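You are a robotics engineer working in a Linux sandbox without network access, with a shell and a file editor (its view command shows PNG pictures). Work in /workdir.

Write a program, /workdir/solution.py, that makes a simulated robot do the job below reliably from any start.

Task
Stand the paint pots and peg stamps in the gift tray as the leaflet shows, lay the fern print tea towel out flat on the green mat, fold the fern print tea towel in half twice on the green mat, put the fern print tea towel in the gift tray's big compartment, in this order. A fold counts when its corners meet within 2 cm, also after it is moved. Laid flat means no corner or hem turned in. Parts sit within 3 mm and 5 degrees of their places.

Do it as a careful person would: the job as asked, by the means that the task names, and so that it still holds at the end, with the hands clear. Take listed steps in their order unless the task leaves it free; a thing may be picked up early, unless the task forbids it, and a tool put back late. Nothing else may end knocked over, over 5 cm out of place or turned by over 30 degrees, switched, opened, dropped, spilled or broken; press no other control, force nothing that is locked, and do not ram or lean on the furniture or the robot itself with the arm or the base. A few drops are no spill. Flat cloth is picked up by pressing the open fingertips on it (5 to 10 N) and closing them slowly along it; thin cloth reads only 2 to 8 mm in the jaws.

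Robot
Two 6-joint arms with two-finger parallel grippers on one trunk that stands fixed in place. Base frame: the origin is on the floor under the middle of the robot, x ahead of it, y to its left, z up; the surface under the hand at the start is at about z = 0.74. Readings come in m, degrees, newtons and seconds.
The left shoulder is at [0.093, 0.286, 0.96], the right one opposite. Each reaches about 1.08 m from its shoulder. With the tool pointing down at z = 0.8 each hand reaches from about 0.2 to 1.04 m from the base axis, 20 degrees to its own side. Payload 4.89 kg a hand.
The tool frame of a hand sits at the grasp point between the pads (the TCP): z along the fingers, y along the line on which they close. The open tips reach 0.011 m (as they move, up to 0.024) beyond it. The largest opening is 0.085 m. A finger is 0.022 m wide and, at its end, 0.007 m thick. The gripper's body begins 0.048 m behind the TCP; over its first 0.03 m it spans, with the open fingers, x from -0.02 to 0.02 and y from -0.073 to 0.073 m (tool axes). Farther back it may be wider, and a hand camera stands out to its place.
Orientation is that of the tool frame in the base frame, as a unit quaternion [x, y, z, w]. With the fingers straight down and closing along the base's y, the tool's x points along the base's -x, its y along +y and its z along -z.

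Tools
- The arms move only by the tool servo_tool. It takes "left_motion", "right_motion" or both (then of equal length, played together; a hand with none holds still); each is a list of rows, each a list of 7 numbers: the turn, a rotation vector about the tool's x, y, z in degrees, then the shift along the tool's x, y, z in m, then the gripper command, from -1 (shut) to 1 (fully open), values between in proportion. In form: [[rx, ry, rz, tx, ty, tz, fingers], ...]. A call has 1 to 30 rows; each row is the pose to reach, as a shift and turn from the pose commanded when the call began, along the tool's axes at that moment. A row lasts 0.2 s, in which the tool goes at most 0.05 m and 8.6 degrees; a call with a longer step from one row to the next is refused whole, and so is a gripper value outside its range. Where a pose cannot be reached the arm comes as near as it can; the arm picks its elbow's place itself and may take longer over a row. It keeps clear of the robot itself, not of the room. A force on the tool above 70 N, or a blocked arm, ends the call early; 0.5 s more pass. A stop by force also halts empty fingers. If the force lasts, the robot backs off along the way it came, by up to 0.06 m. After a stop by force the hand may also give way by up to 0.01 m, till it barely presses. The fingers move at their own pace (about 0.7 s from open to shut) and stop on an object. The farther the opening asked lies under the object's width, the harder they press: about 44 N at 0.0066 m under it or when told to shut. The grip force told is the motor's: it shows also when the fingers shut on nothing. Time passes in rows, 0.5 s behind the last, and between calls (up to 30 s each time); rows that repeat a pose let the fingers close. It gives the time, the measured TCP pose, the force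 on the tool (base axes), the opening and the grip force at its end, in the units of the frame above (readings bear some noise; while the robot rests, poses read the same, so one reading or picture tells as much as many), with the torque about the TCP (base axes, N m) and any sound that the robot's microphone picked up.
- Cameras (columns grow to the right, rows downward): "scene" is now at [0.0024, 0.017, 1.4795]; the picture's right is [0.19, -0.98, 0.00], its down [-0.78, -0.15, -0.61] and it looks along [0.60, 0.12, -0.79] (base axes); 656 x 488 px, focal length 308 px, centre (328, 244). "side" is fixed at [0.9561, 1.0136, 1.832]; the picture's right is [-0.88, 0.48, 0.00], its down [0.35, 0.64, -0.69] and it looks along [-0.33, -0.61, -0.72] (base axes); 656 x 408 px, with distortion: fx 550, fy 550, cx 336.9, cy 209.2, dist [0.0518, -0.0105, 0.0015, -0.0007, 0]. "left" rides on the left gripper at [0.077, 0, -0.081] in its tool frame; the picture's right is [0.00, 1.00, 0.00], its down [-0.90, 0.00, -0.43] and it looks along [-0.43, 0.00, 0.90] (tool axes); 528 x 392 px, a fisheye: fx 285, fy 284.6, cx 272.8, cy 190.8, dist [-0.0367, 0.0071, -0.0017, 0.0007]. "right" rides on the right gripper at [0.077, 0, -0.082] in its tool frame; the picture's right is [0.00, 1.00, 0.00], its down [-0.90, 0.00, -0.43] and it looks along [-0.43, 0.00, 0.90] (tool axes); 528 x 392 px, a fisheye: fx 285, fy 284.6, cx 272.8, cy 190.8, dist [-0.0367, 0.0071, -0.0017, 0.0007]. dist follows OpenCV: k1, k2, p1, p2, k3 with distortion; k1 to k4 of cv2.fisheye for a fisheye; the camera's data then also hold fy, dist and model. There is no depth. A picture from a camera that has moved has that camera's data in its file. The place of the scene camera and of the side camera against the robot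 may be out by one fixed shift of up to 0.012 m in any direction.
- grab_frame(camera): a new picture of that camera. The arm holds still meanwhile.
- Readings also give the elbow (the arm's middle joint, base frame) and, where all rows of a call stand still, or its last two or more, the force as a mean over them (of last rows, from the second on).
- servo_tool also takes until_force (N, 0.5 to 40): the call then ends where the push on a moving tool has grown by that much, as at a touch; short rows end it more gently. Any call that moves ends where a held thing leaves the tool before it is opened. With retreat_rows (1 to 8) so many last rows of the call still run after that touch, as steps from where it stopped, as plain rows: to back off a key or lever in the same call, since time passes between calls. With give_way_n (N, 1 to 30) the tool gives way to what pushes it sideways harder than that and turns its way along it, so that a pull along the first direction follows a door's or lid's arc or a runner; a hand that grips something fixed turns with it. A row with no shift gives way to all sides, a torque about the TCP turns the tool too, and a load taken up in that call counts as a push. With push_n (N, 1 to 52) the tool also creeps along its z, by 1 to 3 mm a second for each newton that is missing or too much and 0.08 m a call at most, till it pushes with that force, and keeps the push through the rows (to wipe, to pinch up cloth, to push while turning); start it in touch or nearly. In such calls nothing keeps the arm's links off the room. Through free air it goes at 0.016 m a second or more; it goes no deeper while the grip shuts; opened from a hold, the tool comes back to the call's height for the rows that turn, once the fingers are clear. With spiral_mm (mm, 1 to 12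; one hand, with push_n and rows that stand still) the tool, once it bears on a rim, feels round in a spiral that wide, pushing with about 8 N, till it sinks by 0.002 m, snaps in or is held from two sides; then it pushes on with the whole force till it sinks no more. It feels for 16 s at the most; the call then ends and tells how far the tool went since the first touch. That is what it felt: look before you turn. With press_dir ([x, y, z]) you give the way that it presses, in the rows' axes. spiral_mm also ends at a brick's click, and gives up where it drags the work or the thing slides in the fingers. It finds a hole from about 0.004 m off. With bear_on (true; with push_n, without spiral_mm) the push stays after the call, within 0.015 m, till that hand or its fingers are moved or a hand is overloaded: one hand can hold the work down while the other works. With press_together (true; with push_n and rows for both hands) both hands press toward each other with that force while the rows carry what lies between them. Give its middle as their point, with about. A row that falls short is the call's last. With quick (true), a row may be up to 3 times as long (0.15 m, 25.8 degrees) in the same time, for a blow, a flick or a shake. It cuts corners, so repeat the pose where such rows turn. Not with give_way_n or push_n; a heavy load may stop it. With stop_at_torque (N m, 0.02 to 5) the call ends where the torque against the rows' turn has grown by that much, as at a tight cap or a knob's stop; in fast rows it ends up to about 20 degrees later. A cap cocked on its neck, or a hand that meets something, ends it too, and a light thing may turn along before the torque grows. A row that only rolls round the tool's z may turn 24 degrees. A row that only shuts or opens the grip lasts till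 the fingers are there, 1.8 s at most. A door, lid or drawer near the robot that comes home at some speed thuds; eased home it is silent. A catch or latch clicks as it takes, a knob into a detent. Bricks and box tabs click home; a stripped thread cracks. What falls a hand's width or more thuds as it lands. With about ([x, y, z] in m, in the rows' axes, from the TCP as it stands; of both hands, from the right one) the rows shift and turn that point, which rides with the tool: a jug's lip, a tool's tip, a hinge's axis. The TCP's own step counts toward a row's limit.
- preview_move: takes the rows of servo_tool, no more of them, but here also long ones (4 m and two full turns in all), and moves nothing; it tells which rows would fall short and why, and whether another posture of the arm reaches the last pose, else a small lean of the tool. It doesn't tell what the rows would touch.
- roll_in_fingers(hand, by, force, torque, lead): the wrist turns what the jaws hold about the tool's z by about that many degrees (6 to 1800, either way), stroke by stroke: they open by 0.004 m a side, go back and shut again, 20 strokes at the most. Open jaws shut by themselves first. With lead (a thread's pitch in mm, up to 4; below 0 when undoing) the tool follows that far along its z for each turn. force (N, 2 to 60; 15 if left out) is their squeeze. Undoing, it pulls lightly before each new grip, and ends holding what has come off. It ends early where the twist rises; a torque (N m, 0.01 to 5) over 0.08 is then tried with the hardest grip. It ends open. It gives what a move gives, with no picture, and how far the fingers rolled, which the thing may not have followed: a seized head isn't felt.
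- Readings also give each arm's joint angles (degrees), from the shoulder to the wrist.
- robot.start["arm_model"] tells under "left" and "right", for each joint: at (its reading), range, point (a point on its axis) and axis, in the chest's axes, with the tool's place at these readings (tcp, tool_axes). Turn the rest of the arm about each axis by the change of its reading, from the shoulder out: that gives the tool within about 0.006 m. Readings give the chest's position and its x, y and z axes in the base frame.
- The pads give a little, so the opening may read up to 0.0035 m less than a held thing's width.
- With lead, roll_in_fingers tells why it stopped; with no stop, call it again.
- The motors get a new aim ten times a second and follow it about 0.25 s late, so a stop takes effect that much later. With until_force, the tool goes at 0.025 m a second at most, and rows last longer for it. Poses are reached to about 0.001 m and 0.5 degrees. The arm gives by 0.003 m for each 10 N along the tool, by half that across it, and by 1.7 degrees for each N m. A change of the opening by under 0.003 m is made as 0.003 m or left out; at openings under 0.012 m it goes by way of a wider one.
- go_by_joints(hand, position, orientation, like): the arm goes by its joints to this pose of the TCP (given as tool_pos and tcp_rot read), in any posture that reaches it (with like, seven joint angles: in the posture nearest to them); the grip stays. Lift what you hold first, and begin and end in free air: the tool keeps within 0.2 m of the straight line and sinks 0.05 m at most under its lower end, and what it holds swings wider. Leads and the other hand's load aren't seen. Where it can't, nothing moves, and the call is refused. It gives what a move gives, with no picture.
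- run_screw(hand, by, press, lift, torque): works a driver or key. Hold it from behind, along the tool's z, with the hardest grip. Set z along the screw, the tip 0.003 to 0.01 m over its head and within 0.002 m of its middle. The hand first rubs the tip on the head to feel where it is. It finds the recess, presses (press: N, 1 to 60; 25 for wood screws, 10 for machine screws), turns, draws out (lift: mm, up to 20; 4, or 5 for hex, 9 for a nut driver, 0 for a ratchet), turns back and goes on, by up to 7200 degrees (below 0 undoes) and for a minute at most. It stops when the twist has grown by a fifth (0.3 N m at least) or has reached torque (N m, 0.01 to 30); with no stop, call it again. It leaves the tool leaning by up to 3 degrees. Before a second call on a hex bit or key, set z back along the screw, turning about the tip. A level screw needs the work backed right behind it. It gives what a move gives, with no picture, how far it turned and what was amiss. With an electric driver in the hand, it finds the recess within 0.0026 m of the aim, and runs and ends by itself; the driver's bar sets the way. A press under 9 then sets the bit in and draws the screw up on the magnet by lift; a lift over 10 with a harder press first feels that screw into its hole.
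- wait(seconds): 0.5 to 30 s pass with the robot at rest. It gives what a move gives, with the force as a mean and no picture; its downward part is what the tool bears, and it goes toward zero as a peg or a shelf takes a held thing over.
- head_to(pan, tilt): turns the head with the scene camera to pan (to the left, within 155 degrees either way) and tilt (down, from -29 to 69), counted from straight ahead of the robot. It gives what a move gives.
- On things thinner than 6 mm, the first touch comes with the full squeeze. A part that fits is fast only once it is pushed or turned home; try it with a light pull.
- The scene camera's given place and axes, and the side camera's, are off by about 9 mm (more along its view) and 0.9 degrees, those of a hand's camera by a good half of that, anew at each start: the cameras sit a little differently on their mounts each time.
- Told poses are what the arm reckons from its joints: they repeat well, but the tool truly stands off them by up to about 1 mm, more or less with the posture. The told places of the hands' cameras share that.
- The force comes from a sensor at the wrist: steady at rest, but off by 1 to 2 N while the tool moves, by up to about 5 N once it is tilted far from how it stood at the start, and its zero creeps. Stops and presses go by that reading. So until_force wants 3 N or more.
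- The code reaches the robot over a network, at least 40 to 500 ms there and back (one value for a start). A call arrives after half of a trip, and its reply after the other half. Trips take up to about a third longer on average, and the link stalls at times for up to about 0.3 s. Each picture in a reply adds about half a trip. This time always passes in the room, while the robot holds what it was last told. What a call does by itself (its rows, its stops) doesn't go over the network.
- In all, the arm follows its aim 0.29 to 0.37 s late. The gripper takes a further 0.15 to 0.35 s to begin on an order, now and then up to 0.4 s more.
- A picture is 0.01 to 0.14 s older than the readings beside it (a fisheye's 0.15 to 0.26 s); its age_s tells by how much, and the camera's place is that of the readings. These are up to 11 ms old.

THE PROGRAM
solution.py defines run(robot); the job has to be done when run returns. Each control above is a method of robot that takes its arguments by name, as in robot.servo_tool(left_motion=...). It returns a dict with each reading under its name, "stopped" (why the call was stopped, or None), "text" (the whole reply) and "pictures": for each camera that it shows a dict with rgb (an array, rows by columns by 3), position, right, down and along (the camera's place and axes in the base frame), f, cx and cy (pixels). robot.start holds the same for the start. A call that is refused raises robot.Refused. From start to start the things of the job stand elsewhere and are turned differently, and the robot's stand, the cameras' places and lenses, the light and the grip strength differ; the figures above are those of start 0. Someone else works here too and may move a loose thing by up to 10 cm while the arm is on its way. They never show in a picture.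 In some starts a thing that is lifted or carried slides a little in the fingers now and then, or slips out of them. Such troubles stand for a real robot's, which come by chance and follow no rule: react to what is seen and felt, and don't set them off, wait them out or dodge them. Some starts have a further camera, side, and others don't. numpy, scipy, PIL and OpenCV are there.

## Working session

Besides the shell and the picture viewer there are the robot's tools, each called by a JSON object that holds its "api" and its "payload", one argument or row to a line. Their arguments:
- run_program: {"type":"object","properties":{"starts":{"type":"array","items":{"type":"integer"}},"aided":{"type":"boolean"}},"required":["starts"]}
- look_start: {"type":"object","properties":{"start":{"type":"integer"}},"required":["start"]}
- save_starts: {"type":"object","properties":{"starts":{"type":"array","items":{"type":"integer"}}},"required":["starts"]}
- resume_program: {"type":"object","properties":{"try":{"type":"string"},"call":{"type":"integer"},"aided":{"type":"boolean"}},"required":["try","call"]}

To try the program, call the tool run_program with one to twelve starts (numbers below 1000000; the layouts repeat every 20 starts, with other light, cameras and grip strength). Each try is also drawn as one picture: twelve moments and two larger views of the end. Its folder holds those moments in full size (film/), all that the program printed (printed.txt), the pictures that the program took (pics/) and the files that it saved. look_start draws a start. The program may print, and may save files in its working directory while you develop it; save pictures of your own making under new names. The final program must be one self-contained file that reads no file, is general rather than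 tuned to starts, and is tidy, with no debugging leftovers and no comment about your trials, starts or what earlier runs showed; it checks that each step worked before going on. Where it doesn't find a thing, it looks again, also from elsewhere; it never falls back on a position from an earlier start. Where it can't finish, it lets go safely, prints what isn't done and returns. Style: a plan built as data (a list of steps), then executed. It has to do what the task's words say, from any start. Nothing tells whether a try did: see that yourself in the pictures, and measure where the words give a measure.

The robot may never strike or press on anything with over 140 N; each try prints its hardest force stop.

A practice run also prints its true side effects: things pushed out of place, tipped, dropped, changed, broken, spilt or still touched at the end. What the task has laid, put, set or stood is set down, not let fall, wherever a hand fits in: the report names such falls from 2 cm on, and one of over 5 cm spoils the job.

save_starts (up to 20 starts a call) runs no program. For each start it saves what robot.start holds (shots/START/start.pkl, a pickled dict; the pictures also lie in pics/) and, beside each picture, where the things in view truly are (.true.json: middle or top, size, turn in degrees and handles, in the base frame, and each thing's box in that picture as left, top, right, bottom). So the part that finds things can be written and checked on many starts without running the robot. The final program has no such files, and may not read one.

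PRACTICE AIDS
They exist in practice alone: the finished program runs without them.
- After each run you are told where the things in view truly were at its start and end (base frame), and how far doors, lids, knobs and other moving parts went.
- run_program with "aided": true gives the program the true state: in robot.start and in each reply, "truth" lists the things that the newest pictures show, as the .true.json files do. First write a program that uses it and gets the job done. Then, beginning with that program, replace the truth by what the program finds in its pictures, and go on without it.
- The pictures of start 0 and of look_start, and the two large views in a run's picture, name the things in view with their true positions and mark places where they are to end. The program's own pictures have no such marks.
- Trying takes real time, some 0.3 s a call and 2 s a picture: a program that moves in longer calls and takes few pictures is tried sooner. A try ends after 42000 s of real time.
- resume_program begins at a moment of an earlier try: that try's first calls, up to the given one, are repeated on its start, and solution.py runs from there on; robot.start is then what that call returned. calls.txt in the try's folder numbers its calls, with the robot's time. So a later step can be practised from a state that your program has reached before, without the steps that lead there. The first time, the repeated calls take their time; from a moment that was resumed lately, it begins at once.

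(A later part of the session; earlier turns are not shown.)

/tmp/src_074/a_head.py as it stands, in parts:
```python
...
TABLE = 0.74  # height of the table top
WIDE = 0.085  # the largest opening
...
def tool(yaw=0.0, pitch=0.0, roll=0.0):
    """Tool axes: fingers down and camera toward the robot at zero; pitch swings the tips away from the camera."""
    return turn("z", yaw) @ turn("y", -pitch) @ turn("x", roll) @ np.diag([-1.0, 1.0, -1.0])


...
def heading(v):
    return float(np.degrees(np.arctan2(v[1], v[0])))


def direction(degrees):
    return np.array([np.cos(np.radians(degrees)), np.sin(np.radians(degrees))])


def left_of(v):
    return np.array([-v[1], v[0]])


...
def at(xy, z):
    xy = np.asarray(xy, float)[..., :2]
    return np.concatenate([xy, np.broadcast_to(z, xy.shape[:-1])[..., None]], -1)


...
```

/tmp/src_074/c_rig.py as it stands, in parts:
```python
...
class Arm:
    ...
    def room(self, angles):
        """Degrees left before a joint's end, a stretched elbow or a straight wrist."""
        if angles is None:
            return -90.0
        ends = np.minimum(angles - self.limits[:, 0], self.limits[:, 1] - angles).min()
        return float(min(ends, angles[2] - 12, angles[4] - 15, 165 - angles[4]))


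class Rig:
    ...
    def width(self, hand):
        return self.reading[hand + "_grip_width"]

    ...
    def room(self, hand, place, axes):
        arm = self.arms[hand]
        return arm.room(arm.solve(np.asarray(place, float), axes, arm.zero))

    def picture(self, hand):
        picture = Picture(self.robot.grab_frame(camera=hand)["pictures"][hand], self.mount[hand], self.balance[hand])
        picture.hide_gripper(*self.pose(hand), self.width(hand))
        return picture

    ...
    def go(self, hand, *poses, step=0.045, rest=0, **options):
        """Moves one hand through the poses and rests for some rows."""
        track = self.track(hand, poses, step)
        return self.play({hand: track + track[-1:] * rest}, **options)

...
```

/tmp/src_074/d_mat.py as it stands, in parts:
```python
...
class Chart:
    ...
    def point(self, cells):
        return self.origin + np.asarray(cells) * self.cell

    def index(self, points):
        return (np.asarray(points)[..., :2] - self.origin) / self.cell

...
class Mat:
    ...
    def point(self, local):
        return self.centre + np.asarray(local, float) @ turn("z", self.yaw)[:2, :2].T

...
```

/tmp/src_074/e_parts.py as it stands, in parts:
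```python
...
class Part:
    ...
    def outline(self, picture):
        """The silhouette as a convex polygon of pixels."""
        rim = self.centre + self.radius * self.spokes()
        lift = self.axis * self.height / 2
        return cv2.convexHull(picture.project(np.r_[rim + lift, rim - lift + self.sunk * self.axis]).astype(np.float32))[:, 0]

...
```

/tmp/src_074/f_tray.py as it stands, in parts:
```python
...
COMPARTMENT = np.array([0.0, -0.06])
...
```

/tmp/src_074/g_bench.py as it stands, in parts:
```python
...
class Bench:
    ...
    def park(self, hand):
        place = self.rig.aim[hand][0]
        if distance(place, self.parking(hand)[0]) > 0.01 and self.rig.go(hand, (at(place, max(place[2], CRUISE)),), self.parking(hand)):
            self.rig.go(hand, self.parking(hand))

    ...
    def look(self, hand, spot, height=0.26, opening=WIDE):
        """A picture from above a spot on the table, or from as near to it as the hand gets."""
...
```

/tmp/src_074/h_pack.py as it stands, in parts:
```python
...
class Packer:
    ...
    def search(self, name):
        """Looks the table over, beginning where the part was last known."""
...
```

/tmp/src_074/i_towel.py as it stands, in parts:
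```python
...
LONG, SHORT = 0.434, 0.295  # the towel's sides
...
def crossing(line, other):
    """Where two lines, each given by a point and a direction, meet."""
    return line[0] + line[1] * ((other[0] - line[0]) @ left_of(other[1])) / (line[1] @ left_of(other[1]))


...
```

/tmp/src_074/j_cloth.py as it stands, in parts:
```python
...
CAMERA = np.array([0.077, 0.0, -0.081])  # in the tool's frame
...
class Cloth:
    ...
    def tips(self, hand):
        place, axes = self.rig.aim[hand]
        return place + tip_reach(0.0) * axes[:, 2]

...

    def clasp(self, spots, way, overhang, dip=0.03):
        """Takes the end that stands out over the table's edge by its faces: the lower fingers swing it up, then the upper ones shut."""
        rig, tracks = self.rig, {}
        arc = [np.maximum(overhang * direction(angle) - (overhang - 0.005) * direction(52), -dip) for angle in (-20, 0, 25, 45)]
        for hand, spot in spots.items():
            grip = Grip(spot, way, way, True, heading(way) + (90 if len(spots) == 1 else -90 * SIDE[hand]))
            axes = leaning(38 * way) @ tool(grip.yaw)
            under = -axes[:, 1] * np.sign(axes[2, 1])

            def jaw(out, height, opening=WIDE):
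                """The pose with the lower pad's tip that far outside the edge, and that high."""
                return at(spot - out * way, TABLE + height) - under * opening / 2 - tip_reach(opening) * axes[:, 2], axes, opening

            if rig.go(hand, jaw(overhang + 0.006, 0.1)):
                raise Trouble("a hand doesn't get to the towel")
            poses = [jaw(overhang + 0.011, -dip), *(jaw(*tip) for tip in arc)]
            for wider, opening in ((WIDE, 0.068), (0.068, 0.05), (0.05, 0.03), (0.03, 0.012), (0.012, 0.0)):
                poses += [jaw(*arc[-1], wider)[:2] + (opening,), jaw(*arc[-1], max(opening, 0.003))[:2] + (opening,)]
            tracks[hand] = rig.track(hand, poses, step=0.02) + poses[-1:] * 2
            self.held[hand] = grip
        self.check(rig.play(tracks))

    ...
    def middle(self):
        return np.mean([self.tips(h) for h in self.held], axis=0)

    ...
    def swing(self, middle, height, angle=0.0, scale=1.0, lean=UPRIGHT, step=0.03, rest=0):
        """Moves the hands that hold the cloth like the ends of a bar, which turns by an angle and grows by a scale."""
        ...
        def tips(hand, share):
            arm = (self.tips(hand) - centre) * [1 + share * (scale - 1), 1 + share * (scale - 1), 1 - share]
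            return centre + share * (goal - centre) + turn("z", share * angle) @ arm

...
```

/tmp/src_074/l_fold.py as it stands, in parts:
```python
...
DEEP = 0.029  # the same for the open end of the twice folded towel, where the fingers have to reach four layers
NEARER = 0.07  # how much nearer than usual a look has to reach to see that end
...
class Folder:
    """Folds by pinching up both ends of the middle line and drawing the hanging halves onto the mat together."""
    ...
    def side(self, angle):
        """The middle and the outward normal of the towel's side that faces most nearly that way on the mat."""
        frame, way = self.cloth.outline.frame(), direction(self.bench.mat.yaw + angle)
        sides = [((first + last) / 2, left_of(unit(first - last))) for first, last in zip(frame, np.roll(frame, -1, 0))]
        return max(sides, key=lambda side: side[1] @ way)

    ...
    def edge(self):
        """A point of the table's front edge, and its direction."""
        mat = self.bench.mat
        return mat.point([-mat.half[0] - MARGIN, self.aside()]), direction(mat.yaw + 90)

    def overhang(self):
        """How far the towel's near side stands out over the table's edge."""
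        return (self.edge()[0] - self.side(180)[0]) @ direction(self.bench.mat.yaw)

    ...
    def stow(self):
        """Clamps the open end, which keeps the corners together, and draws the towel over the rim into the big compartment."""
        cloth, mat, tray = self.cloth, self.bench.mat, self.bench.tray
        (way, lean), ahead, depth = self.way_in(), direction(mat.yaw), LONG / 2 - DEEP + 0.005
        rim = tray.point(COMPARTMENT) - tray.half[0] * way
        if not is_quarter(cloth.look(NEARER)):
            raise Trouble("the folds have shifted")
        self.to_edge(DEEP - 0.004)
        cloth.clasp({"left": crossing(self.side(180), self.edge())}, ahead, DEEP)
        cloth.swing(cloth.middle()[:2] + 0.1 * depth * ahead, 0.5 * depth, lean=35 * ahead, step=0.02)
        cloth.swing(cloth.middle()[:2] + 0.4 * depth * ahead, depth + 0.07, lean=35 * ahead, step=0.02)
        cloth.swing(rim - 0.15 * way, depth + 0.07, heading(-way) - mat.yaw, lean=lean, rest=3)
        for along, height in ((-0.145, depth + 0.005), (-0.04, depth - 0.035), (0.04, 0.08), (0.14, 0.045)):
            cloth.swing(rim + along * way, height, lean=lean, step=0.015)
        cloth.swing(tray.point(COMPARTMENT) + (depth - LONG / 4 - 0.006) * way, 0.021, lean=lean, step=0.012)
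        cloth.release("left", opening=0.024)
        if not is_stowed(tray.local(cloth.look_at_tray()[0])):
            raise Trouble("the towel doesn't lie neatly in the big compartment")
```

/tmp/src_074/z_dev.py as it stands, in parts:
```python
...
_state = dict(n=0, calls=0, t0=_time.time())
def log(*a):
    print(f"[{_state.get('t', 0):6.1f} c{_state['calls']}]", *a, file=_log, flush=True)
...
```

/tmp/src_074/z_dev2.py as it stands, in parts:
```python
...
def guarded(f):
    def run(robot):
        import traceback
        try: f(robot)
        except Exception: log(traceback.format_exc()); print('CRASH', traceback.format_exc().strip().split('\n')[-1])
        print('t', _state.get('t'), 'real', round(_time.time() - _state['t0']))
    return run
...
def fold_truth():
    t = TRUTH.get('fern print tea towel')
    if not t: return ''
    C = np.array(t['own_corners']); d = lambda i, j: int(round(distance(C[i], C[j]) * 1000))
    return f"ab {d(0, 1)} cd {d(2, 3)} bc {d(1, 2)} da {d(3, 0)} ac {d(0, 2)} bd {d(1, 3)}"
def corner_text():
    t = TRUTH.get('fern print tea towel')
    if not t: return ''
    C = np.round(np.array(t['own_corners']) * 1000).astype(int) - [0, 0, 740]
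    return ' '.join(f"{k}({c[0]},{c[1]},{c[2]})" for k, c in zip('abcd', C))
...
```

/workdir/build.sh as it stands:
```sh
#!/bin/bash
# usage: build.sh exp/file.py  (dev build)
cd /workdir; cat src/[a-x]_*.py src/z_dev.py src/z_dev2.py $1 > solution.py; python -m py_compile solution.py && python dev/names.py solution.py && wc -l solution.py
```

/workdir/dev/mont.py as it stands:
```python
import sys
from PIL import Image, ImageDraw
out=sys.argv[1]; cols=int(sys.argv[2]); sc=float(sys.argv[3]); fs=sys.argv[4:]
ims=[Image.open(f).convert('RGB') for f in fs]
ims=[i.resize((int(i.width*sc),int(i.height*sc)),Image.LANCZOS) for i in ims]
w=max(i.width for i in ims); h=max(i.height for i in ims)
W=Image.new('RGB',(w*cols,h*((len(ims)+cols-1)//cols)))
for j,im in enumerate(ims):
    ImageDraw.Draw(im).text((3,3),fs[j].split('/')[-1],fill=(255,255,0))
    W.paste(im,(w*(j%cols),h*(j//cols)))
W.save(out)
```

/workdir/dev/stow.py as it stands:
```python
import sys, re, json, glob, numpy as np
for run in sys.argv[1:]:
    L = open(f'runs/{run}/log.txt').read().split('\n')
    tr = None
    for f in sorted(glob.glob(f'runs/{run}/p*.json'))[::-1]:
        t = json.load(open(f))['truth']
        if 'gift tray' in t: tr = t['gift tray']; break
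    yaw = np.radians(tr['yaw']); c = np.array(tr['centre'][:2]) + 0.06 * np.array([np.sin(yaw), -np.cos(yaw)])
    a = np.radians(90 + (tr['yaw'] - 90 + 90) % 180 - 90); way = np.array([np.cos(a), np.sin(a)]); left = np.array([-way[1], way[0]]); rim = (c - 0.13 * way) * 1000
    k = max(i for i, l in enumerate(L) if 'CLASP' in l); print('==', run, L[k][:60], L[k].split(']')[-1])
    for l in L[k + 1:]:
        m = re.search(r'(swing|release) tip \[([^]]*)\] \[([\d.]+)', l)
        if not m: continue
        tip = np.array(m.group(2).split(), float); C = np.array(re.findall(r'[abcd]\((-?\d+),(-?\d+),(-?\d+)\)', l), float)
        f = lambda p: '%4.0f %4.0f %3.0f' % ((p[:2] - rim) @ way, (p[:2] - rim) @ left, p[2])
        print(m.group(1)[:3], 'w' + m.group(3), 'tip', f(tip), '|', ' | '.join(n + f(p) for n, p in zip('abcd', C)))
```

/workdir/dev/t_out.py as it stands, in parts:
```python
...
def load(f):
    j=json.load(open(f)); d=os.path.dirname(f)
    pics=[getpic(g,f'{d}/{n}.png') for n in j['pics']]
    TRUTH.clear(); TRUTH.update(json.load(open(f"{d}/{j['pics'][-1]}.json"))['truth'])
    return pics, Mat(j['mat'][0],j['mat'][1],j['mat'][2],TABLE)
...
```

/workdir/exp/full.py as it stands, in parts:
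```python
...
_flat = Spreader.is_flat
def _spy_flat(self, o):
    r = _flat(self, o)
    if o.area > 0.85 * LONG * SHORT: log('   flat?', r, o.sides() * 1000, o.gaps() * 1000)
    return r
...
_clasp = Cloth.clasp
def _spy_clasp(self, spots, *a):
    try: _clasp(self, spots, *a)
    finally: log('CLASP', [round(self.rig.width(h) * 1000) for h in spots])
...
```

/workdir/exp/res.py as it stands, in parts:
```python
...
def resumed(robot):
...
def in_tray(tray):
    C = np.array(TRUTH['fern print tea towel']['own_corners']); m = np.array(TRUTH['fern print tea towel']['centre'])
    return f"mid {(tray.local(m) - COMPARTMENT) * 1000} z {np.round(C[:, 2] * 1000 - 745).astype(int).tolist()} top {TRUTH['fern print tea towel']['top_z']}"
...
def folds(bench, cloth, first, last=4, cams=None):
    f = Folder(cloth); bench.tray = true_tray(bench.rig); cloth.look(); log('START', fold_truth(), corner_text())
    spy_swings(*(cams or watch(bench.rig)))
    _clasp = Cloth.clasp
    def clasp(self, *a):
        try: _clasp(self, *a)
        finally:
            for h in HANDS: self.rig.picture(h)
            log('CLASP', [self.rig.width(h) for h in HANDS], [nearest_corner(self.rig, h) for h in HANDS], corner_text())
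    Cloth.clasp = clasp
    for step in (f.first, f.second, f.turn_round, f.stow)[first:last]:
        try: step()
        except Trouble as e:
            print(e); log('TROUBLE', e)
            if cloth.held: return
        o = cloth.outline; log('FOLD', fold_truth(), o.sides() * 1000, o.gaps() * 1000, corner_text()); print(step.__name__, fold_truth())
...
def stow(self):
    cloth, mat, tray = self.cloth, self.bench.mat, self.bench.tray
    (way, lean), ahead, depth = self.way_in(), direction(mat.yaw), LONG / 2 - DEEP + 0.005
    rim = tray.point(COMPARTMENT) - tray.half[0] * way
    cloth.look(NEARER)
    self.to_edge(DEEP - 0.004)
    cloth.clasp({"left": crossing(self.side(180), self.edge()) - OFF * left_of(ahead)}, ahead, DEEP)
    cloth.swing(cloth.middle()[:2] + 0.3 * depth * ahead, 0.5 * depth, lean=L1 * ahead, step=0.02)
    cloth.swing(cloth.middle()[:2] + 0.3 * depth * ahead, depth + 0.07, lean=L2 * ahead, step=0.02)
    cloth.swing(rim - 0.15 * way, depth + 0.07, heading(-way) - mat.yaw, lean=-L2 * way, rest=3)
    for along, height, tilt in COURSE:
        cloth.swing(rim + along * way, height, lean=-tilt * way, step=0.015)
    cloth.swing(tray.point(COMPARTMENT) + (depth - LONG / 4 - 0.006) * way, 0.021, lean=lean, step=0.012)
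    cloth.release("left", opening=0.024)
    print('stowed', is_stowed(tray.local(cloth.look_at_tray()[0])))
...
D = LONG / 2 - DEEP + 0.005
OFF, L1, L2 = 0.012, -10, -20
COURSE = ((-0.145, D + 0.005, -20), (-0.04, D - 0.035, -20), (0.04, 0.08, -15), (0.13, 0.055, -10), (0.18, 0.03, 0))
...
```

View /workdir/dev/m.png

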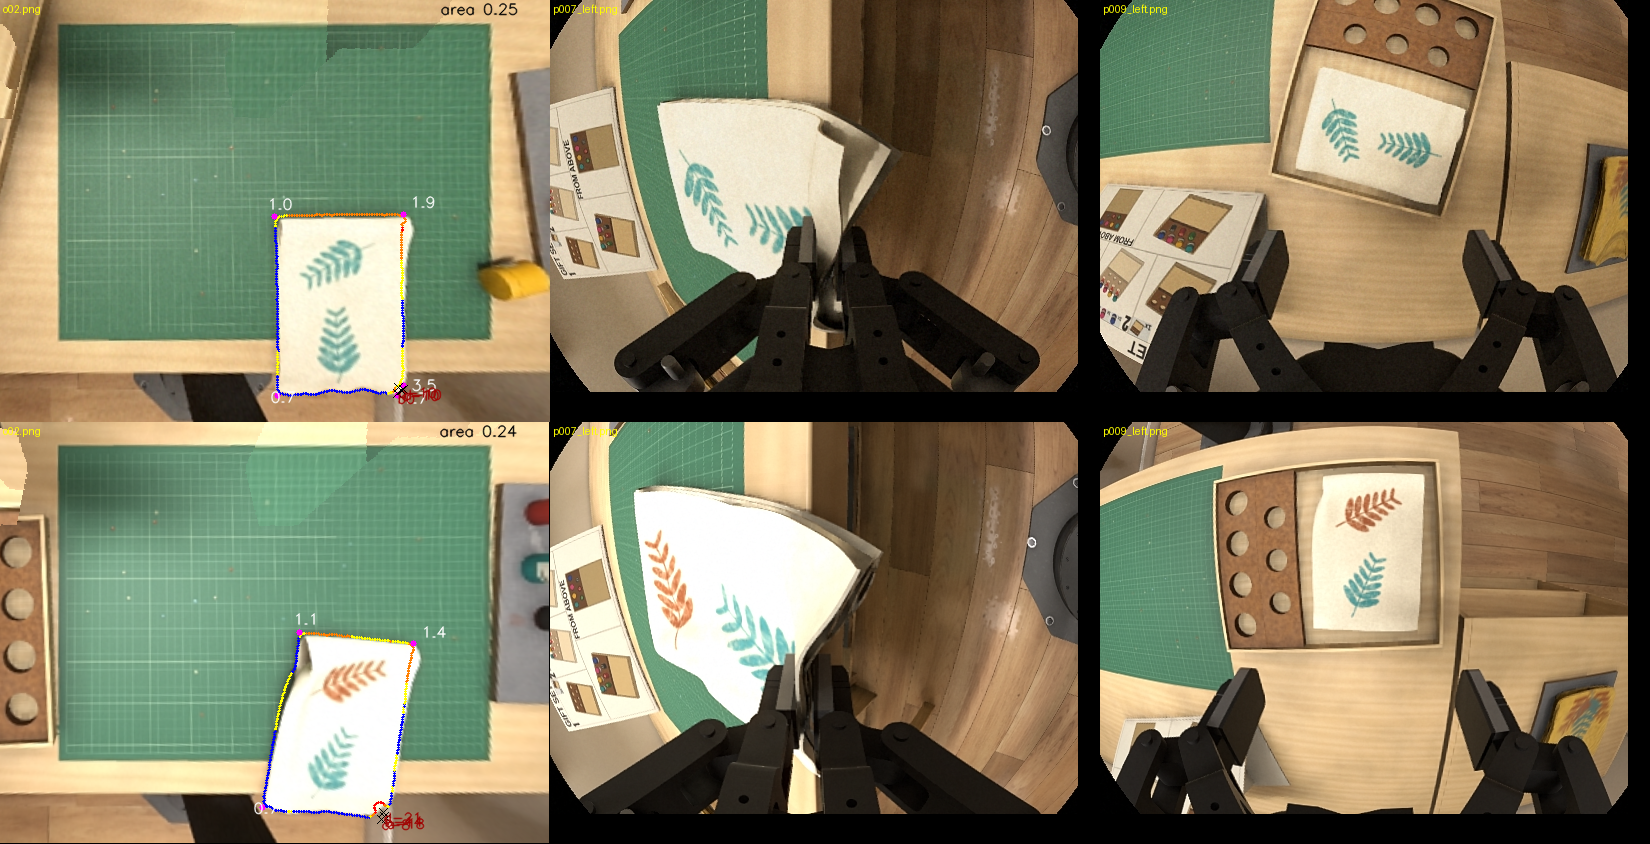

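```bash
cd /workdir && cat > exp/s2.py <<'EOF'
_state['cap'] = 1100
def peek(rig, target, way, dist=0.13, pitch=50):
    axes = tool(heading(way), pitch); view = axes @ np.array([-0.43, 0, 0.9])
    place = target - dist * view * 1.6 - axes @ CAMERA
    log('peek', rig.room('right', place, axes), place * 1000)
    if rig.room('right', place, axes) > 3:
        rig.go('right', (place, axes, WIDE), rest=1); rig.picture('right')
def run_(robot):
    name, bench, rig, cloth = resumed(robot); f = Folder(cloth); mat = bench.mat
    ahead, depth = direction(mat.yaw), LONG / 2 - DEEP + 0.005
    cloth.look(NEARER); spot = crossing(f.side(180), f.edge()); log('overhang', f.overhang()); bench.park('left')
    peek(rig, at(spot - 0.02 * ahead, TABLE), direction(70), pitch=70)
    bench.park('right')
    cloth.clasp({"left": spot - 0.012 * left_of(ahead)}, ahead, DEEP)
    cloth.swing(cloth.middle()[:2] + 0.3 * depth * ahead, 0.5 * depth, lean=-10 * ahead, step=0.02)
    cloth.swing(mat.point([0.05, 0.05]), depth + 0.07, lean=-20 * ahead, step=0.02)
    for a in (90, 60, 30): peek(rig, cloth.tips('left'), direction(a), pitch=85)
    log(rig.width('left'), corner_text())
run = guarded(run_)
EOF
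cat exp/head.py exp/r16.py exp/s2.py > exp/res.py; ./build.sh exp/res.py
```

```text
ATTR? outline min 554
2406 solution.py
```

{"api": "resume_program", "payload": {
  "try": "074_start90",
  "call": 250,
  "aided": true
}}

```text
start 90: the program ran to its end; ended at 546 s after 19 calls; force stops 0; side effects: gift towel is still touched; picture: runs/077_start90/film.png
truly, at the start (base frame, m): gift tray middle [0.739, 0.5, 0.754], turned 75.0 degrees; teal fabric paint pot middle [0.663, -0.291, 0.771], turned -103.0 degrees; yellow fabric paint pot middle [0.514, -0.197, 0.758], turned -167.0 degrees; pink fabric paint pot middle [0.456, -0.307, 0.758], turned 104.0 degrees; blue fabric paint pot middle [0.722, -0.367, 0.771], turned -60.0 degrees; green peg stamp middle [0.61, -0.352, 0.771], turned 98.0 degrees; red peg stamp middle [0.729, -0.295, 0.771], turned -90.0 degrees; black peg stamp middle [0.6, -0.272, 0.771], turned 178.0 degrees; fern print tea towel middle [0.666, 0.024, 0.76], its own corners [[0.773, 0.07, 0.748], [0.708, -0.019, 0.741], [0.596, -0.062, 0.741], [0.603, 0.159, 0.741]], 24% lying open; green mat top [0.625, 0.07, 0.74], turned -90.0 degrees; gift tray's big compartment top [0.797, 0.485, 0.745], turned 75.0 degrees; small parts board middle [0.637, -0.308, 0.744], turned -82.0 degrees
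truly, at the end (base frame, m): gift tray middle [0.739, 0.5, 0.754], turned 75.0 degrees; teal fabric paint pot middle [0.663, -0.291, 0.771], turned -103.0 degrees; yellow fabric paint pot middle [0.514, -0.197, 0.758], turned -167.0 degrees; pink fabric paint pot middle [0.456, -0.307, 0.758], turned 104.0 degrees; blue fabric paint pot middle [0.722, -0.367, 0.771], turned -60.0 degrees; green peg stamp middle [0.61, -0.352, 0.771], turned 98.0 degrees; red peg stamp middle [0.729, -0.295, 0.771], turned -90.0 degrees; black peg stamp middle [0.6, -0.272, 0.771], turned 178.0 degrees; fern print tea towel middle [0.672, 0.13, 0.929], its own corners [[0.649, 0.071, 1.003], [0.726, 0.09, 1.016], [0.688, 0.066, 1.024], [0.664, 0.067, 1.023]], 7% lying open; green mat top [0.625, 0.07, 0.74], turned -90.0 degrees; gift tray's big compartment top [0.797, 0.485, 0.745], turned 75.0 degrees; gift set leaflet middle [0.978, 0.102, 0.873], turned -93.0 degrees
t 545.4 real 183
```

```bash
cd /workdir; cd runs/077_start90 && cut -c1-200 log.txt | grep -v pic; python ../../dev/mont.py ../../dev/m.png 2 1.4 p*_right.png
```

```text
[ 491.7 c0] resumed 074_start90:250 491.7 {}
[ 502.4 c7] o01 area 0.25 [0.8, 1.2, 1.6, 3.1] [216. 156.] T [[378, -78, 730], [371, -77, 740], [374, -82, 730], [376, -84, 730]] open 0.25 top 0.759 sides [12, 12, 3, 6]
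[ 502.4 c7] overhang 0.023355134727234838
[ 507.1 c8] peek 7.206522827993755 [ 339.6 -106.2  764.6]
[ 538.7 c15] peek -7.70136162579915 [674.8  13.  999.9]
[ 538.7 c15] peek 28.14009441106689 [621.3  27.4 999.9]
[ 542.9 c17] peek 33.53785955453722 [582.2  66.5 999.9]
[ 545.4 c19] 0.0067 a(649,71,263) b(726,90,276) c(688,66,284) d(664,67,283)
```

View /workdir/dev/m.png

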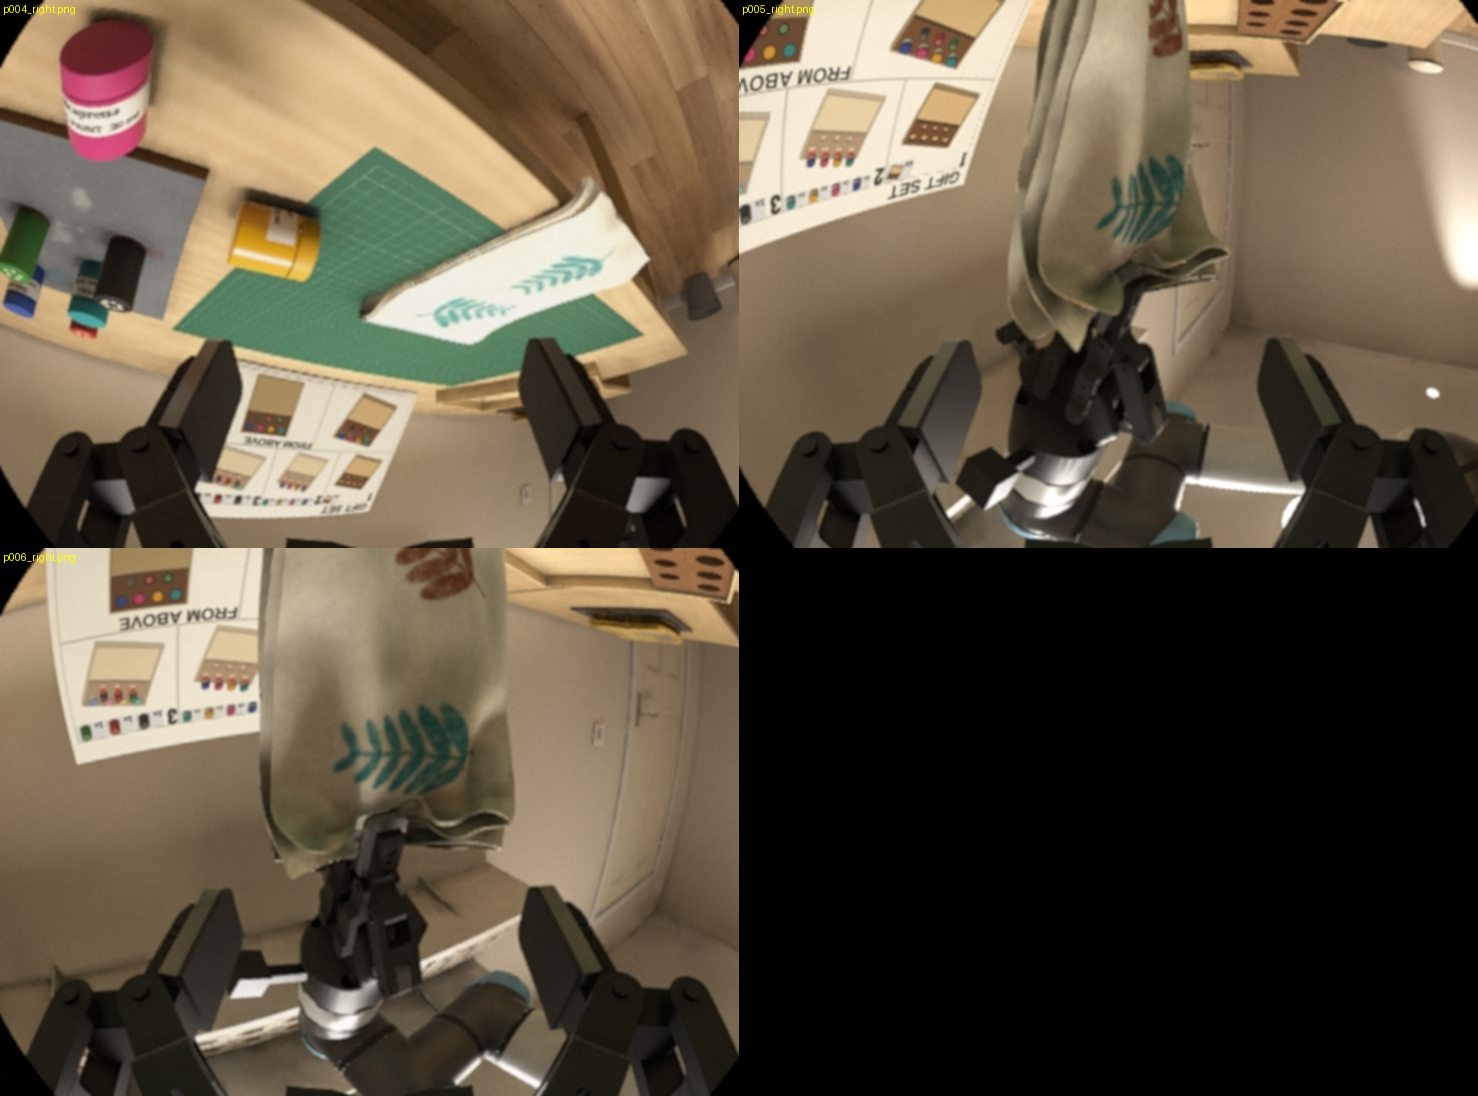

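```bash
cd /workdir && cat > dev/over.py <<'EOF'
import sys, re, json, glob, numpy as np
for d in sys.argv[1:]:
    L = open(d + '/log.txt').read().split('\n')
    ks = [i for i, l in enumerate(L) if 'CLASP' in l]
    if len(ks) < 2: continue
    mat = json.load(open(sorted(glob.glob(d + '/o*.json'))[0]))['mat']; edge = (mat[0][0] - mat[2][0] - 0.04) * 1000
    for k in ks:
        f = max(i for i in range(k) if 'FOLD' in L[i])
        C = np.array(re.findall(r'[abcd]\((-?\d+),(-?\d+),(-?\d+)\)', L[f]), float)
        w = [re.search(r'\] \[([\d.]+, [\d.]+)', l).group(1) for l in L[k + 1:k + 4] if 'swing' in l]
        print(d[5:], re.search(r'CLASP (\[[^]]*\])', L[k]).group(1), w[:2], ' '.join(f'{edge - c[0]:.0f}/{c[2]:.0f}' for c in C if c[0] < edge + 30))
EOF
python dev/over.py runs/074_*
```

```text
074_start83 [0.0032, 0.0023] ['2.3, 2.3', '2.3, 2.3'] 14/-4 15/6
074_start83 [0.0053, 0.0304] ['4.0, 30.4', '4.0, 30.4'] 23/-5 14/8 24/0 18/-2
074_start84 [0.0027, 0.0024] ['2.7, 2.4', '2.7, 2.4'] 23/4 20/6
074_start84 [0.006, 0.0303] ['3.9, 30.3', '3.9, 30.3'] 16/-9 25/0 24/-3 22/-3
074_start87 [0.0031, 0.0027] ['2.7, 2.3', '2.7, 2.3'] 21/9 23/-10
074_start87 [0.0051, 0.0304] ['3.9, 30.4', '3.9, 30.4'] 20/-2 22/-2 24/8 19/-7
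074_start89 [0.003, 0.003] ['2.7, 3.0', '2.7, 3.0'] 15/19 23/3
074_start89 [0.0053, 0.03] ['4.2, 30.0', '4.2, 30.0'] 20/-8 19/-5 21/2 16/-11
074_start90 [0.0038, 0.0026] ['2.9, 2.6', '2.9, 2.6'] 25/-5 22/13
074_start90 [0.0125, 0.0304] ['12.2, 30.4', '12.2, 30.4'] 17/-10 24/0 21/-10 19/-10
074_start95 [0.0035, 0.0035] ['3.1, 3.1', '3.1, 3.1'] 23/9 27/-9
074_start95 [0.0051, 0.03] ['3.9, 30.0', '3.9, 30.0'] 29/-18 27/-14 30/-8 22/-21
074_start96 [0.0024, 0.0032] ['2.4, 3.2', '2.4, 3.2'] 22/12 21/-8
074_start96 [0.0052, 0.0304] ['4.0, 30.4', '4.0, 30.4'] 21/-6 26/-5 25/6 19/-11
074_start98 [0.0023, 0.0032] ['2.3, 3.2', '2.3, 3.2'] 26/-4 21/0
074_start98 [0.0053, 0.0299] ['3.9, 29.9', '3.9, 29.9'] 14/-4 18/3 16/3 19/-2
```

```bash
cd /workdir && python - <<'EOF'
import re
p='src/j_cloth.py'; s=open(p).read()
s=s.replace("def clasp(self, spots, way, overhang, dip=0.03):","def clasp(self, spots, way, overhang, closer=0.0, dip=0.03):")
s=s.replace("arc = [np.maximum(overhang * direction(angle) - (overhang - 0.005) * direction(52), -dip) for angle in (-20, 0, 25, 45)]",
"arc = [np.maximum(overhang * direction(angle) - (overhang - 0.005) * direction(52) - [closer, 0], [0.004, -dip]) for angle in (-30, 0, 25, 45)]")
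open(p,'w').write(s)
p='exp/s1.py'; s=open(p).read()
s=s.replace("ahead, DEEP)","ahead, DEEP, CLOSER, DIP)").replace("OFF, L1, L2 =","CLOSER, DIP = 0.005, 0.036\nOFF, L1, L2 =")
s=s.replace("    cloth.look(NEARER)\n","    if cloth.outline.chart.centre[0] > mat.centre[0] - 0.01: cloth.look(NEARER)\n")
open(p,'w').write(s)
s=open('exp/r16.py').read().replace("cloth.look(); log('START'","cloth.look(NEARER if first else 0); log('START'"); open('exp/r16.py','w').write(s)
EOF
grep -n "class Chart" -A12 src/b_camera.py | head -20; cat exp/head.py exp/r16.py exp/s1.py > exp/res.py; ./build.sh exp/res.py
```

```text
ATTR? outline min 554
2413 solution.py
```

```bash
cd /workdir && sed -i '/cloth.outline.chart.centre/d' exp/s1.py && cat exp/head.py exp/r16.py exp/s1.py > exp/res.py; ./build.sh exp/res.py
```

```text
ATTR? outline min 554
2412 solution.py
```

{"api": "resume_program", "payload": {
  "try": "074_start90",
  "call": 250,
  "aided": true
}}

```text
start 90: the program ran to its end; ended at 552 s after 36 calls; force stops 0; side effects: none; picture: runs/078_start90/film.png
truly, at the start (base frame, m): gift tray middle [0.739, 0.5, 0.754], turned 75.0 degrees; teal fabric paint pot middle [0.663, -0.291, 0.771], turned -103.0 degrees; yellow fabric paint pot middle [0.514, -0.197, 0.758], turned -167.0 degrees; pink fabric paint pot middle [0.456, -0.307, 0.758], turned 104.0 degrees; blue fabric paint pot middle [0.722, -0.367, 0.771], turned -60.0 degrees; green peg stamp middle [0.61, -0.352, 0.771], turned 98.0 degrees; red peg stamp middle [0.729, -0.295, 0.771], turned -90.0 degrees; black peg stamp middle [0.6, -0.272, 0.771], turned 178.0 degrees; fern print tea towel middle [0.666, 0.024, 0.76], its own corners [[0.773, 0.07, 0.748], [0.708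, -0.019, 0.741], [0.596, -0.062, 0.741], [0.603, 0.159, 0.741]], 24% lying open; green mat top [0.625, 0.07, 0.74], turned -90.0 degrees; gift tray's big compartment top [0.797, 0.485, 0.745], turned 75.0 degrees; small parts board middle [0.637, -0.308, 0.744], turned -82.0 degrees
truly, at the end (base frame, m): gift tray middle [0.739, 0.5, 0.754], turned 75.0 degrees; teal fabric paint pot middle [0.663, -0.291, 0.771], turned -103.0 degrees; yellow fabric paint pot middle [0.514, -0.197, 0.758], turned -167.0 degrees; pink fabric paint pot middle [0.456, -0.307, 0.758], turned 104.0 degrees; blue fabric paint pot middle [0.722, -0.367, 0.771], turned -60.0 degrees; green peg stamp middle [0.61, -0.352, 0.771], turned 98.0 degrees; red peg stamp middle [0.729, -0.295, 0.771], turned -90.0 degrees; black peg stamp middle [0.6, -0.272, 0.771], turned 178.0 degrees; fern print tea towel middle [0.805, 0.486, 0.749], its own corners [[0.773, 0.601, 0.746], [0.768, 0.605, 0.757], [0.768, 0.608, 0.747], [0.765, 0.606, 0.746]], 26% lying open; green mat top [0.625, 0.07, 0.74], turned -90.0 degrees; gift tray's big compartment top [0.797, 0.485, 0.745], turned 75.0 degrees; small parts board middle [0.637, -0.308, 0.744], turned -82.0 degrees
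stowed True
stow ab 13 cd 4 bc 10 da 9 ac 9 bd 11
t 551.8 real 316
```

```bash
cd /workdir; python dev/stow.py $(ls runs | tail -1)
```

```text
== 078_start90 [ 516.2 c13] CLASP [0.0038, 0.0304] ['a [56, 14, -19]', 'b [  a(370,-77,12) b(382,-75,39) c(364,-74,21) d(366,-80,15)
swi w3.5 tip -448  204  94 | a-503  197 115 | b-484  160 119 | c-500  180 123 | d-507  194 119
swi w3.5 tip -433  148 263 | a-487  134 284 | b-446   92 274 | c-466   99 280 | d-479  105 280
swi w3.5 tip -150    0 263 | a-147   55 284 | b-199   26 274 | c-187   45 282 | d-181   54 280
swi w3.5 tip -145   -0 198 | a-141   55 219 | b-194   23 208 | c-184   43 215 | d-178   53 214
swi w3.5 tip  -40   -0 158 | a -36   55 180 | b -89   29 170 | c -72   49 180 | d -61   59 179
swi w3.5 tip   40    0  80 | a  46   55 102 | b   1   44  99 | c  26   56 110 | d  41   62 106
swi w3.5 tip  130    0  55 | a 139   55  75 | b  95   47  78 | c 126   55  87 | d 136   62  81
swi w3.5 tip  180    0  30 | a 194   54  48 | b 153   50  60 | c 185   55  62 | d 192   61  54
swi w3.5 tip  208   -0  21 | a 232   53  26 | b 210   52  59 | c 232   55  41 | d 235   60  31
rel w23.7 tip  249   -0  78 | a 236   53   6 | b 239   59  17 | c 242   60   7 | d 239   62   6
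```

```bash
cd /workdir && python - <<'EOF'
p='src/l_fold.py'; s=open(p).read()
a=s.index('        cloth.clasp({"left": crossing(self.side(180), self.edge())}'); b=s.index('        cloth.swing(tray.point(COMPARTMENT) + (depth')
s=s[:a]+'''        cloth.clasp({"left": crossing(self.side(180), self.edge()) - 0.01 * left_of(ahead)}, ahead, DEEP, closer=0.005, dip=0.036)
        cloth.swing(cloth.middle()[:2] + 0.3 * depth * ahead, 0.5 * depth, lean=-10 * ahead, step=0.02)
        cloth.swing(cloth.middle()[:2] + 0.3 * depth * ahead, depth + 0.07, lean=-12 * ahead, step=0.02)
        cloth.swing(rim - 0.15 * way, depth + 0.07, heading(-way) - mat.yaw, lean=8 * way, rest=3)
        for along, height in ((-0.145, depth + 0.005), (-0.04, depth - 0.035), (0.04, 0.08), (0.13, 0.055)):
            cloth.swing(rim + along * way, height, lean=8 * way, step=0.015)
        cloth.swing(rim + 0.18 * way, 0.03, step=0.015)
'''+s[b:]
s=s.replace('''        rim = tray.point(COMPARTMENT) - tray.half[0] * way
''','''        rim = tray.point(COMPARTMENT) - tray.half[0] * way + 0.008 * left_of(way)
''').replace("cloth.swing(tray.point(COMPARTMENT) + (depth - LONG / 4 - 0.006) * way, 0.021","cloth.swing(rim + (tray.half[0] + depth - LONG / 4 - 0.006) * way, 0.021")
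open(p,'w').write(s)
open('exp/s3.py','w').write('''_state['cap'] = 1100
def run_(robot):
    name, bench, rig, cloth = resumed(robot)
    folds(bench, cloth, 3)
    log('END', in_tray(bench.tray), fold_truth())
run = guarded(run_)
''')
EOF
grep END runs/07[58]*/log.txt; cat exp/head.py exp/r16.py exp/s3.py > exp/res.py; ./build.sh exp/res.py
```

```text
runs/075_start95/log.txt:[ 651.5 c42] END mid [ 2.8 -3.1] z [1, 2, 4, 1] top 0.774 ab 2 cd 10 bc 3 da 6 ac 5 bd 8
runs/078_start90/log.txt:[ 551.8 c36] END mid [ 3.6 -7.4] z [1, 12, 2, 1] top 0.765 ab 13 cd 4 bc 10 da 9 ac 9 bd 11
ATTR? outline min 554
2394 solution.py
```

{"api": "resume_program", "payload": {
  "try": "074_start95",
  "call": 330,
  "aided": true
}}

```text
start 95: the program ran to its end; ended at 602 s after 15 calls; force stops 0; side effects: none; picture: runs/079_start95/film.png
truly, at the start (base frame, m): gift tray middle [0.541, 0.496, 0.754], turned -178.0 degrees; teal fabric paint pot middle [0.617, -0.233, 0.771], turned -92.0 degrees; yellow fabric paint pot middle [0.475, -0.291, 0.771], turned 63.0 degrees; pink fabric paint pot middle [0.475, -0.391, 0.758], turned -179.0 degrees; blue fabric paint pot middle [0.651, -0.35, 0.771], turned 94.0 degrees; green peg stamp middle [0.555, -0.329, 0.771], turned 77.0 degrees; red peg stamp middle [0.682, -0.234, 0.771], turned 128.0 degrees; black peg stamp middle [0.558, -0.245, 0.771], turned 150.0 degrees; fern print tea towel middle [0.616, 0.024, 0.76], its own corners [[0.723, 0.07, 0.748], [0.658, -0.019, 0.741], [0.546, -0.062, 0.741], [0.553, 0.159, 0.741]], 24% lying open; green mat top [0.575, 0.07, 0.74], turned -90.0 degrees; gift tray's big compartment top [0.539, 0.556, 0.745], turned -178.0 degrees; small parts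 board middle [0.586, -0.272, 0.744], turned -92.0 degrees
truly, at the end (base frame, m): gift tray middle [0.541, 0.496, 0.754], turned -178.0 degrees; teal fabric paint pot middle [0.617, -0.233, 0.771], turned -92.0 degrees; yellow fabric paint pot middle [0.475, -0.291, 0.771], turned 63.0 degrees; pink fabric paint pot middle [0.475, -0.391, 0.758], turned -179.0 degrees; blue fabric paint pot middle [0.651, -0.35, 0.771], turned 94.0 degrees; green peg stamp middle [0.555, -0.329, 0.771], turned 77.0 degrees; red peg stamp middle [0.682, -0.234, 0.771], turned 128.0 degrees; black peg stamp middle [0.558, -0.245, 0.771], turned 150.0 degrees; fern print tea towel middle [0.424, -0.009, 0.743], its own corners [[0.317, -0.065, 0.722], [0.319, -0.062, 0.726], [0.316, -0.059, 0.732], [0.324, -0.061, 0.719]], 25% lying open; green mat top [0.575, 0.07, 0.74], turned -90.0 degrees; gift tray's big compartment top [0.539, 0.556, 0.745], turned -178.0 degrees; small parts board middle [0.586, -0.272, 0.744], turned -92.0 degrees; gift set leaflet middle [0.938, 0.167, 0.873], turned -77.0 degrees
CRASH TypeError: folds.<locals>.clasp() got an unexpected keyword argument 'closer'
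t 601.5 real 19
```

```bash
cd /workdir; python dev/stow.py $(ls runs | tail -1); grep END runs/$(ls runs | tail -1)/log.txt
```

```text
Traceback (most recent call last):
  File "/workdir/dev/stow.py", line 10, in <module>
    k = max(i for i, l in enumerate(L) if 'CLASP' in l); print('==', run, L[k][:60], L[k].split(']')[-1])
ValueError: max() iterable argument is empty
```

```bash
cd /workdir && sed -i 's/def clasp(self, \*a):/def clasp(self, *a, **k):/; s/try: _clasp(self, \*a)/try: _clasp(self, *a, **k)/' exp/r16.py && sed -i 's/def _spy_clasp(self, spots, \*a):/def _spy_clasp(self, spots, *a, **k):/; s/try: _clasp(self, spots, \*a)/try: _clasp(self, spots, *a, **k)/; s/def _spy_flat(self, o):/def _spy_flat(self, o, **k):/; s/r = _flat(self, o)/r = _flat(self, o, **k)/' exp/full.py && cat exp/head.py exp/r16.py exp/s3.py > exp/res.py; ./build.sh exp/res.py
```

```text
ATTR? outline min 554
2394 solution.py
```

{"api": "resume_program", "payload": {
  "try": "074_start95",
  "call": 330,
  "aided": true
}}

```text
start 95: the program ran to its end; ended at 648 s after 42 calls; force stops 0; side effects: none; picture: runs/080_start95/film.png
truly, at the start (base frame, m): gift tray middle [0.541, 0.496, 0.754], turned -178.0 degrees; teal fabric paint pot middle [0.617, -0.233, 0.771], turned -92.0 degrees; yellow fabric paint pot middle [0.475, -0.291, 0.771], turned 63.0 degrees; pink fabric paint pot middle [0.475, -0.391, 0.758], turned -179.0 degrees; blue fabric paint pot middle [0.651, -0.35, 0.771], turned 94.0 degrees; green peg stamp middle [0.555, -0.329, 0.771], turned 77.0 degrees; red peg stamp middle [0.682, -0.234, 0.771], turned 128.0 degrees; black peg stamp middle [0.558, -0.245, 0.771], turned 150.0 degrees; fern print tea towel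 middle [0.616, 0.024, 0.76], its own corners [[0.723, 0.07, 0.748], [0.658, -0.019, 0.741], [0.546, -0.062, 0.741], [0.553, 0.159, 0.741]], 24% lying open; green mat top [0.575, 0.07, 0.74], turned -90.0 degrees; gift tray's big compartment top [0.539, 0.556, 0.745], turned -178.0 degrees; small parts board middle [0.586, -0.272, 0.744], turned -92.0 degrees
truly, at the end (base frame, m): gift tray middle [0.541, 0.496, 0.754], turned -178.0 degrees; teal fabric paint pot middle [0.617, -0.233, 0.771], turned -92.0 degrees; yellow fabric paint pot middle [0.475, -0.291, 0.771], turned 63.0 degrees; pink fabric paint pot middle [0.475, -0.391, 0.758], turned -179.0 degrees; blue fabric paint pot middle [0.651, -0.35, 0.771], turned 94.0 degrees; green peg stamp middle [0.555, -0.329, 0.771], turned 77.0 degrees; red peg stamp middle [0.682, -0.234, 0.771], turned 128.0 degrees; black peg stamp middle [0.558, -0.245, 0.771], turned 150.0 degrees; fern print tea towel middle [0.541, 0.568, 0.749], its own corners [[0.647, 0.636, 0.747], [0.644, 0.638, 0.747], [0.643, 0.637, 0.75], [0.644, 0.631, 0.746]], 25% lying open; green mat top [0.575, 0.07, 0.74], turned -90.0 degrees; gift tray's big compartment top [0.539, 0.556, 0.745], turned -178.0 degrees; small parts board middle [0.586, -0.272, 0.744], turned -92.0 degrees
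stow ab 4 cd 7 bc 3 da 6 ac 5 bd 7
t 647.8 real 303
```

```bash
cd /workdir; python dev/stow.py $(ls runs | tail -1); grep END runs/$(ls runs | tail -1)/log.txt; for s in 073_start90 073_start93 074_start81 074_start93; do echo == $s; python dev/fs.py runs/$s | sed 's/|c[0-9]* /|/g' | cut -c1-1900; done
```

```text
== 080_start95 [ 614.7 c19] CLASP [0.0043, 0.03] ['d [59, 23, -24]', 'c [11  a(311,-63,22) b(314,-59,24) c(320,-57,35) d(311,-56,11)
swi w3.9 tip  -26 -547  93 | a -23 -616 125 | b -21 -613 124 | c  -7 -610 123 | d -34 -612 118
swi w3.9 tip   31 -549 263 | a  65 -608 287 | b  64 -605 286 | c  81 -582 281 | d  30 -614 287
swi w3.9 tip -150    8 263 | a-152   75 295 | b-153   74 292 | c-178   67 294 | d-141   69 289
swi w3.9 tip -145    8 198 | a-149   75 230 | b-150   75 226 | c-175   66 228 | d-138   69 223
swi w3.9 tip  -40    8 158 | a -49   75 189 | b -50   74 185 | c -74   64 187 | d -37   70 184
swi w3.9 tip   40    8  80 | a  42   75 113 | b  41   74 110 | c  22   71 113 | d  48   69 106
swi w3.9 tip  130    8  55 | a 130   75  88 | b 129   74  86 | c 111   71  89 | d 136   70  81
swi w3.9 tip  180    8  30 | a 191   74  61 | b 189   73  59 | c 174   72  66 | d 195   68  54
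swi w3.9 tip  208    8  21 | a 234   73  39 | b 231   75  39 | c 224   73  52 | d 231   69  33
rel w24.2 tip  249    8  78 | a 241   76   7 | b 238   78   7 | c 237   77  10 | d 238   71   6
[ 647.8 c42] END mid [ -2.5 -12. ] z [2, 2, 5, 1] top 0.772 ab 4 cd 7 bc 3 da 6 ac 5 bd 7
== 073_start90
073_start90: |o01 .24 L4d hang |o02 .34 R3b diag s375> |o03 .56 L3a hem  s401< |o04 .58 L3d hang |o05 .43 R3b diag s471> |o06 .53 L3a hem  s361< |o07 .83 R40c L40d |o08 .85 L2a R4b LAY s367< |o09 .83 R4c L3d LAY s315> |o10 .92 (426 270 358 277) L3a R3b LAY s347> |o11 .77 R3b L3a LAY s366> |o12 .78 R3b L4a LAY s361> |o13 .73 R3c hang |o14 .42 L3a diag s490> |o15 .56 L2d R3c hem  s339< |o16 .84 RuntimeError: CAPPED RuntimeError: CAPPED
== 073_start93
073_start93: |o01 .24 L4d hang |o02 .31 R2b diag s441> |o03 .55 L3a hem  s360< |o04 .59 L2d hang |o05 .59 R2b diag s490> |o06 .56 L3a hem  s367< |o07 .89 (421 275 368 279) R2c L3d LAY s327> |o08 .94 (434 270 372 280) |o09 .98 (436 290 374 285) |o10 .99 (435 294 374 287) |o11 .98 (435 289 367 270) L2a R2b LAY s380< |o12 .99 (418 254 399 272) |o13 .99 (417 255 400 268) |o14 .99 (415 254 399 275) |o15 .99 (418 255 400 266) R40c L40d |o16 .98 (417 253 391 264) R2c L2d LAY s328< |o17 .80 R2b L2a LAY s388> |o18 .88 (409 217 406 275) R2b L2a LAY !empty! towel isn't in fing hang |o19 .39 R3b diag s397> |o20 .79 RuntimeError: CAPPED RuntimeError: CAPPED
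== 074_start81
074_start81: |o01 .24 L7d hang |o02 .35 R2b diag s379> |o03 .65 L3a hem  s403< |o04 .54 L2d hang !slip hang |o05 .18 R3b diag s490> |o06 .20 hang |o07 .27 L5a diag s307 hang |o08 .35 R10c diag s465> |o09 .54 R40b L40a |o10 .53 R4c hang |o11 .28 L10a diag s452> |o12 .31 R4c hang |o13 .33 L3a diag s417> |o14 .49 R2b hem  s396< |o15 .55 L4a hang |o16 .31 R3c diag s440> |o17 .50 R3c L2d hem  s358< |o18 .95 (435 281 389 282) RuntimeError: CAPPED RuntimeError: CAPPED
== 074_start93
074_start93: |o01 .24 L4d hang |o02 .39 R2b diag s414> |o03 .52 R3c L4d hem  s314< |o04 .70 R3c hang |o05 .38 L3a diag s490> |o06 .43 L40d R40c |o07 .44 R2b hang |o08 .33 L3b diag s364> |o09 .65 R3a hem  s332< |o10 .88 (385 252 392 245) R3d L3c LAY s328> |o11 .93 (433 275 360 253) L2b R2a LAY s356< |o12 .97 (424 283 401 246) |o13 1.00 (425 291 406 262) |o14 1.00 (432 293 402 268) |o15 1.00 (431 294 406 266) L2b R3a LAY s364> |o16 .86 (420 218 408 189) R2a L3b LAY s361> |o17 .81 R3a L4b LAY s346> |o18 .82 L2c hang |o19 .42 R3a diag RuntimeError: CAPPED
```

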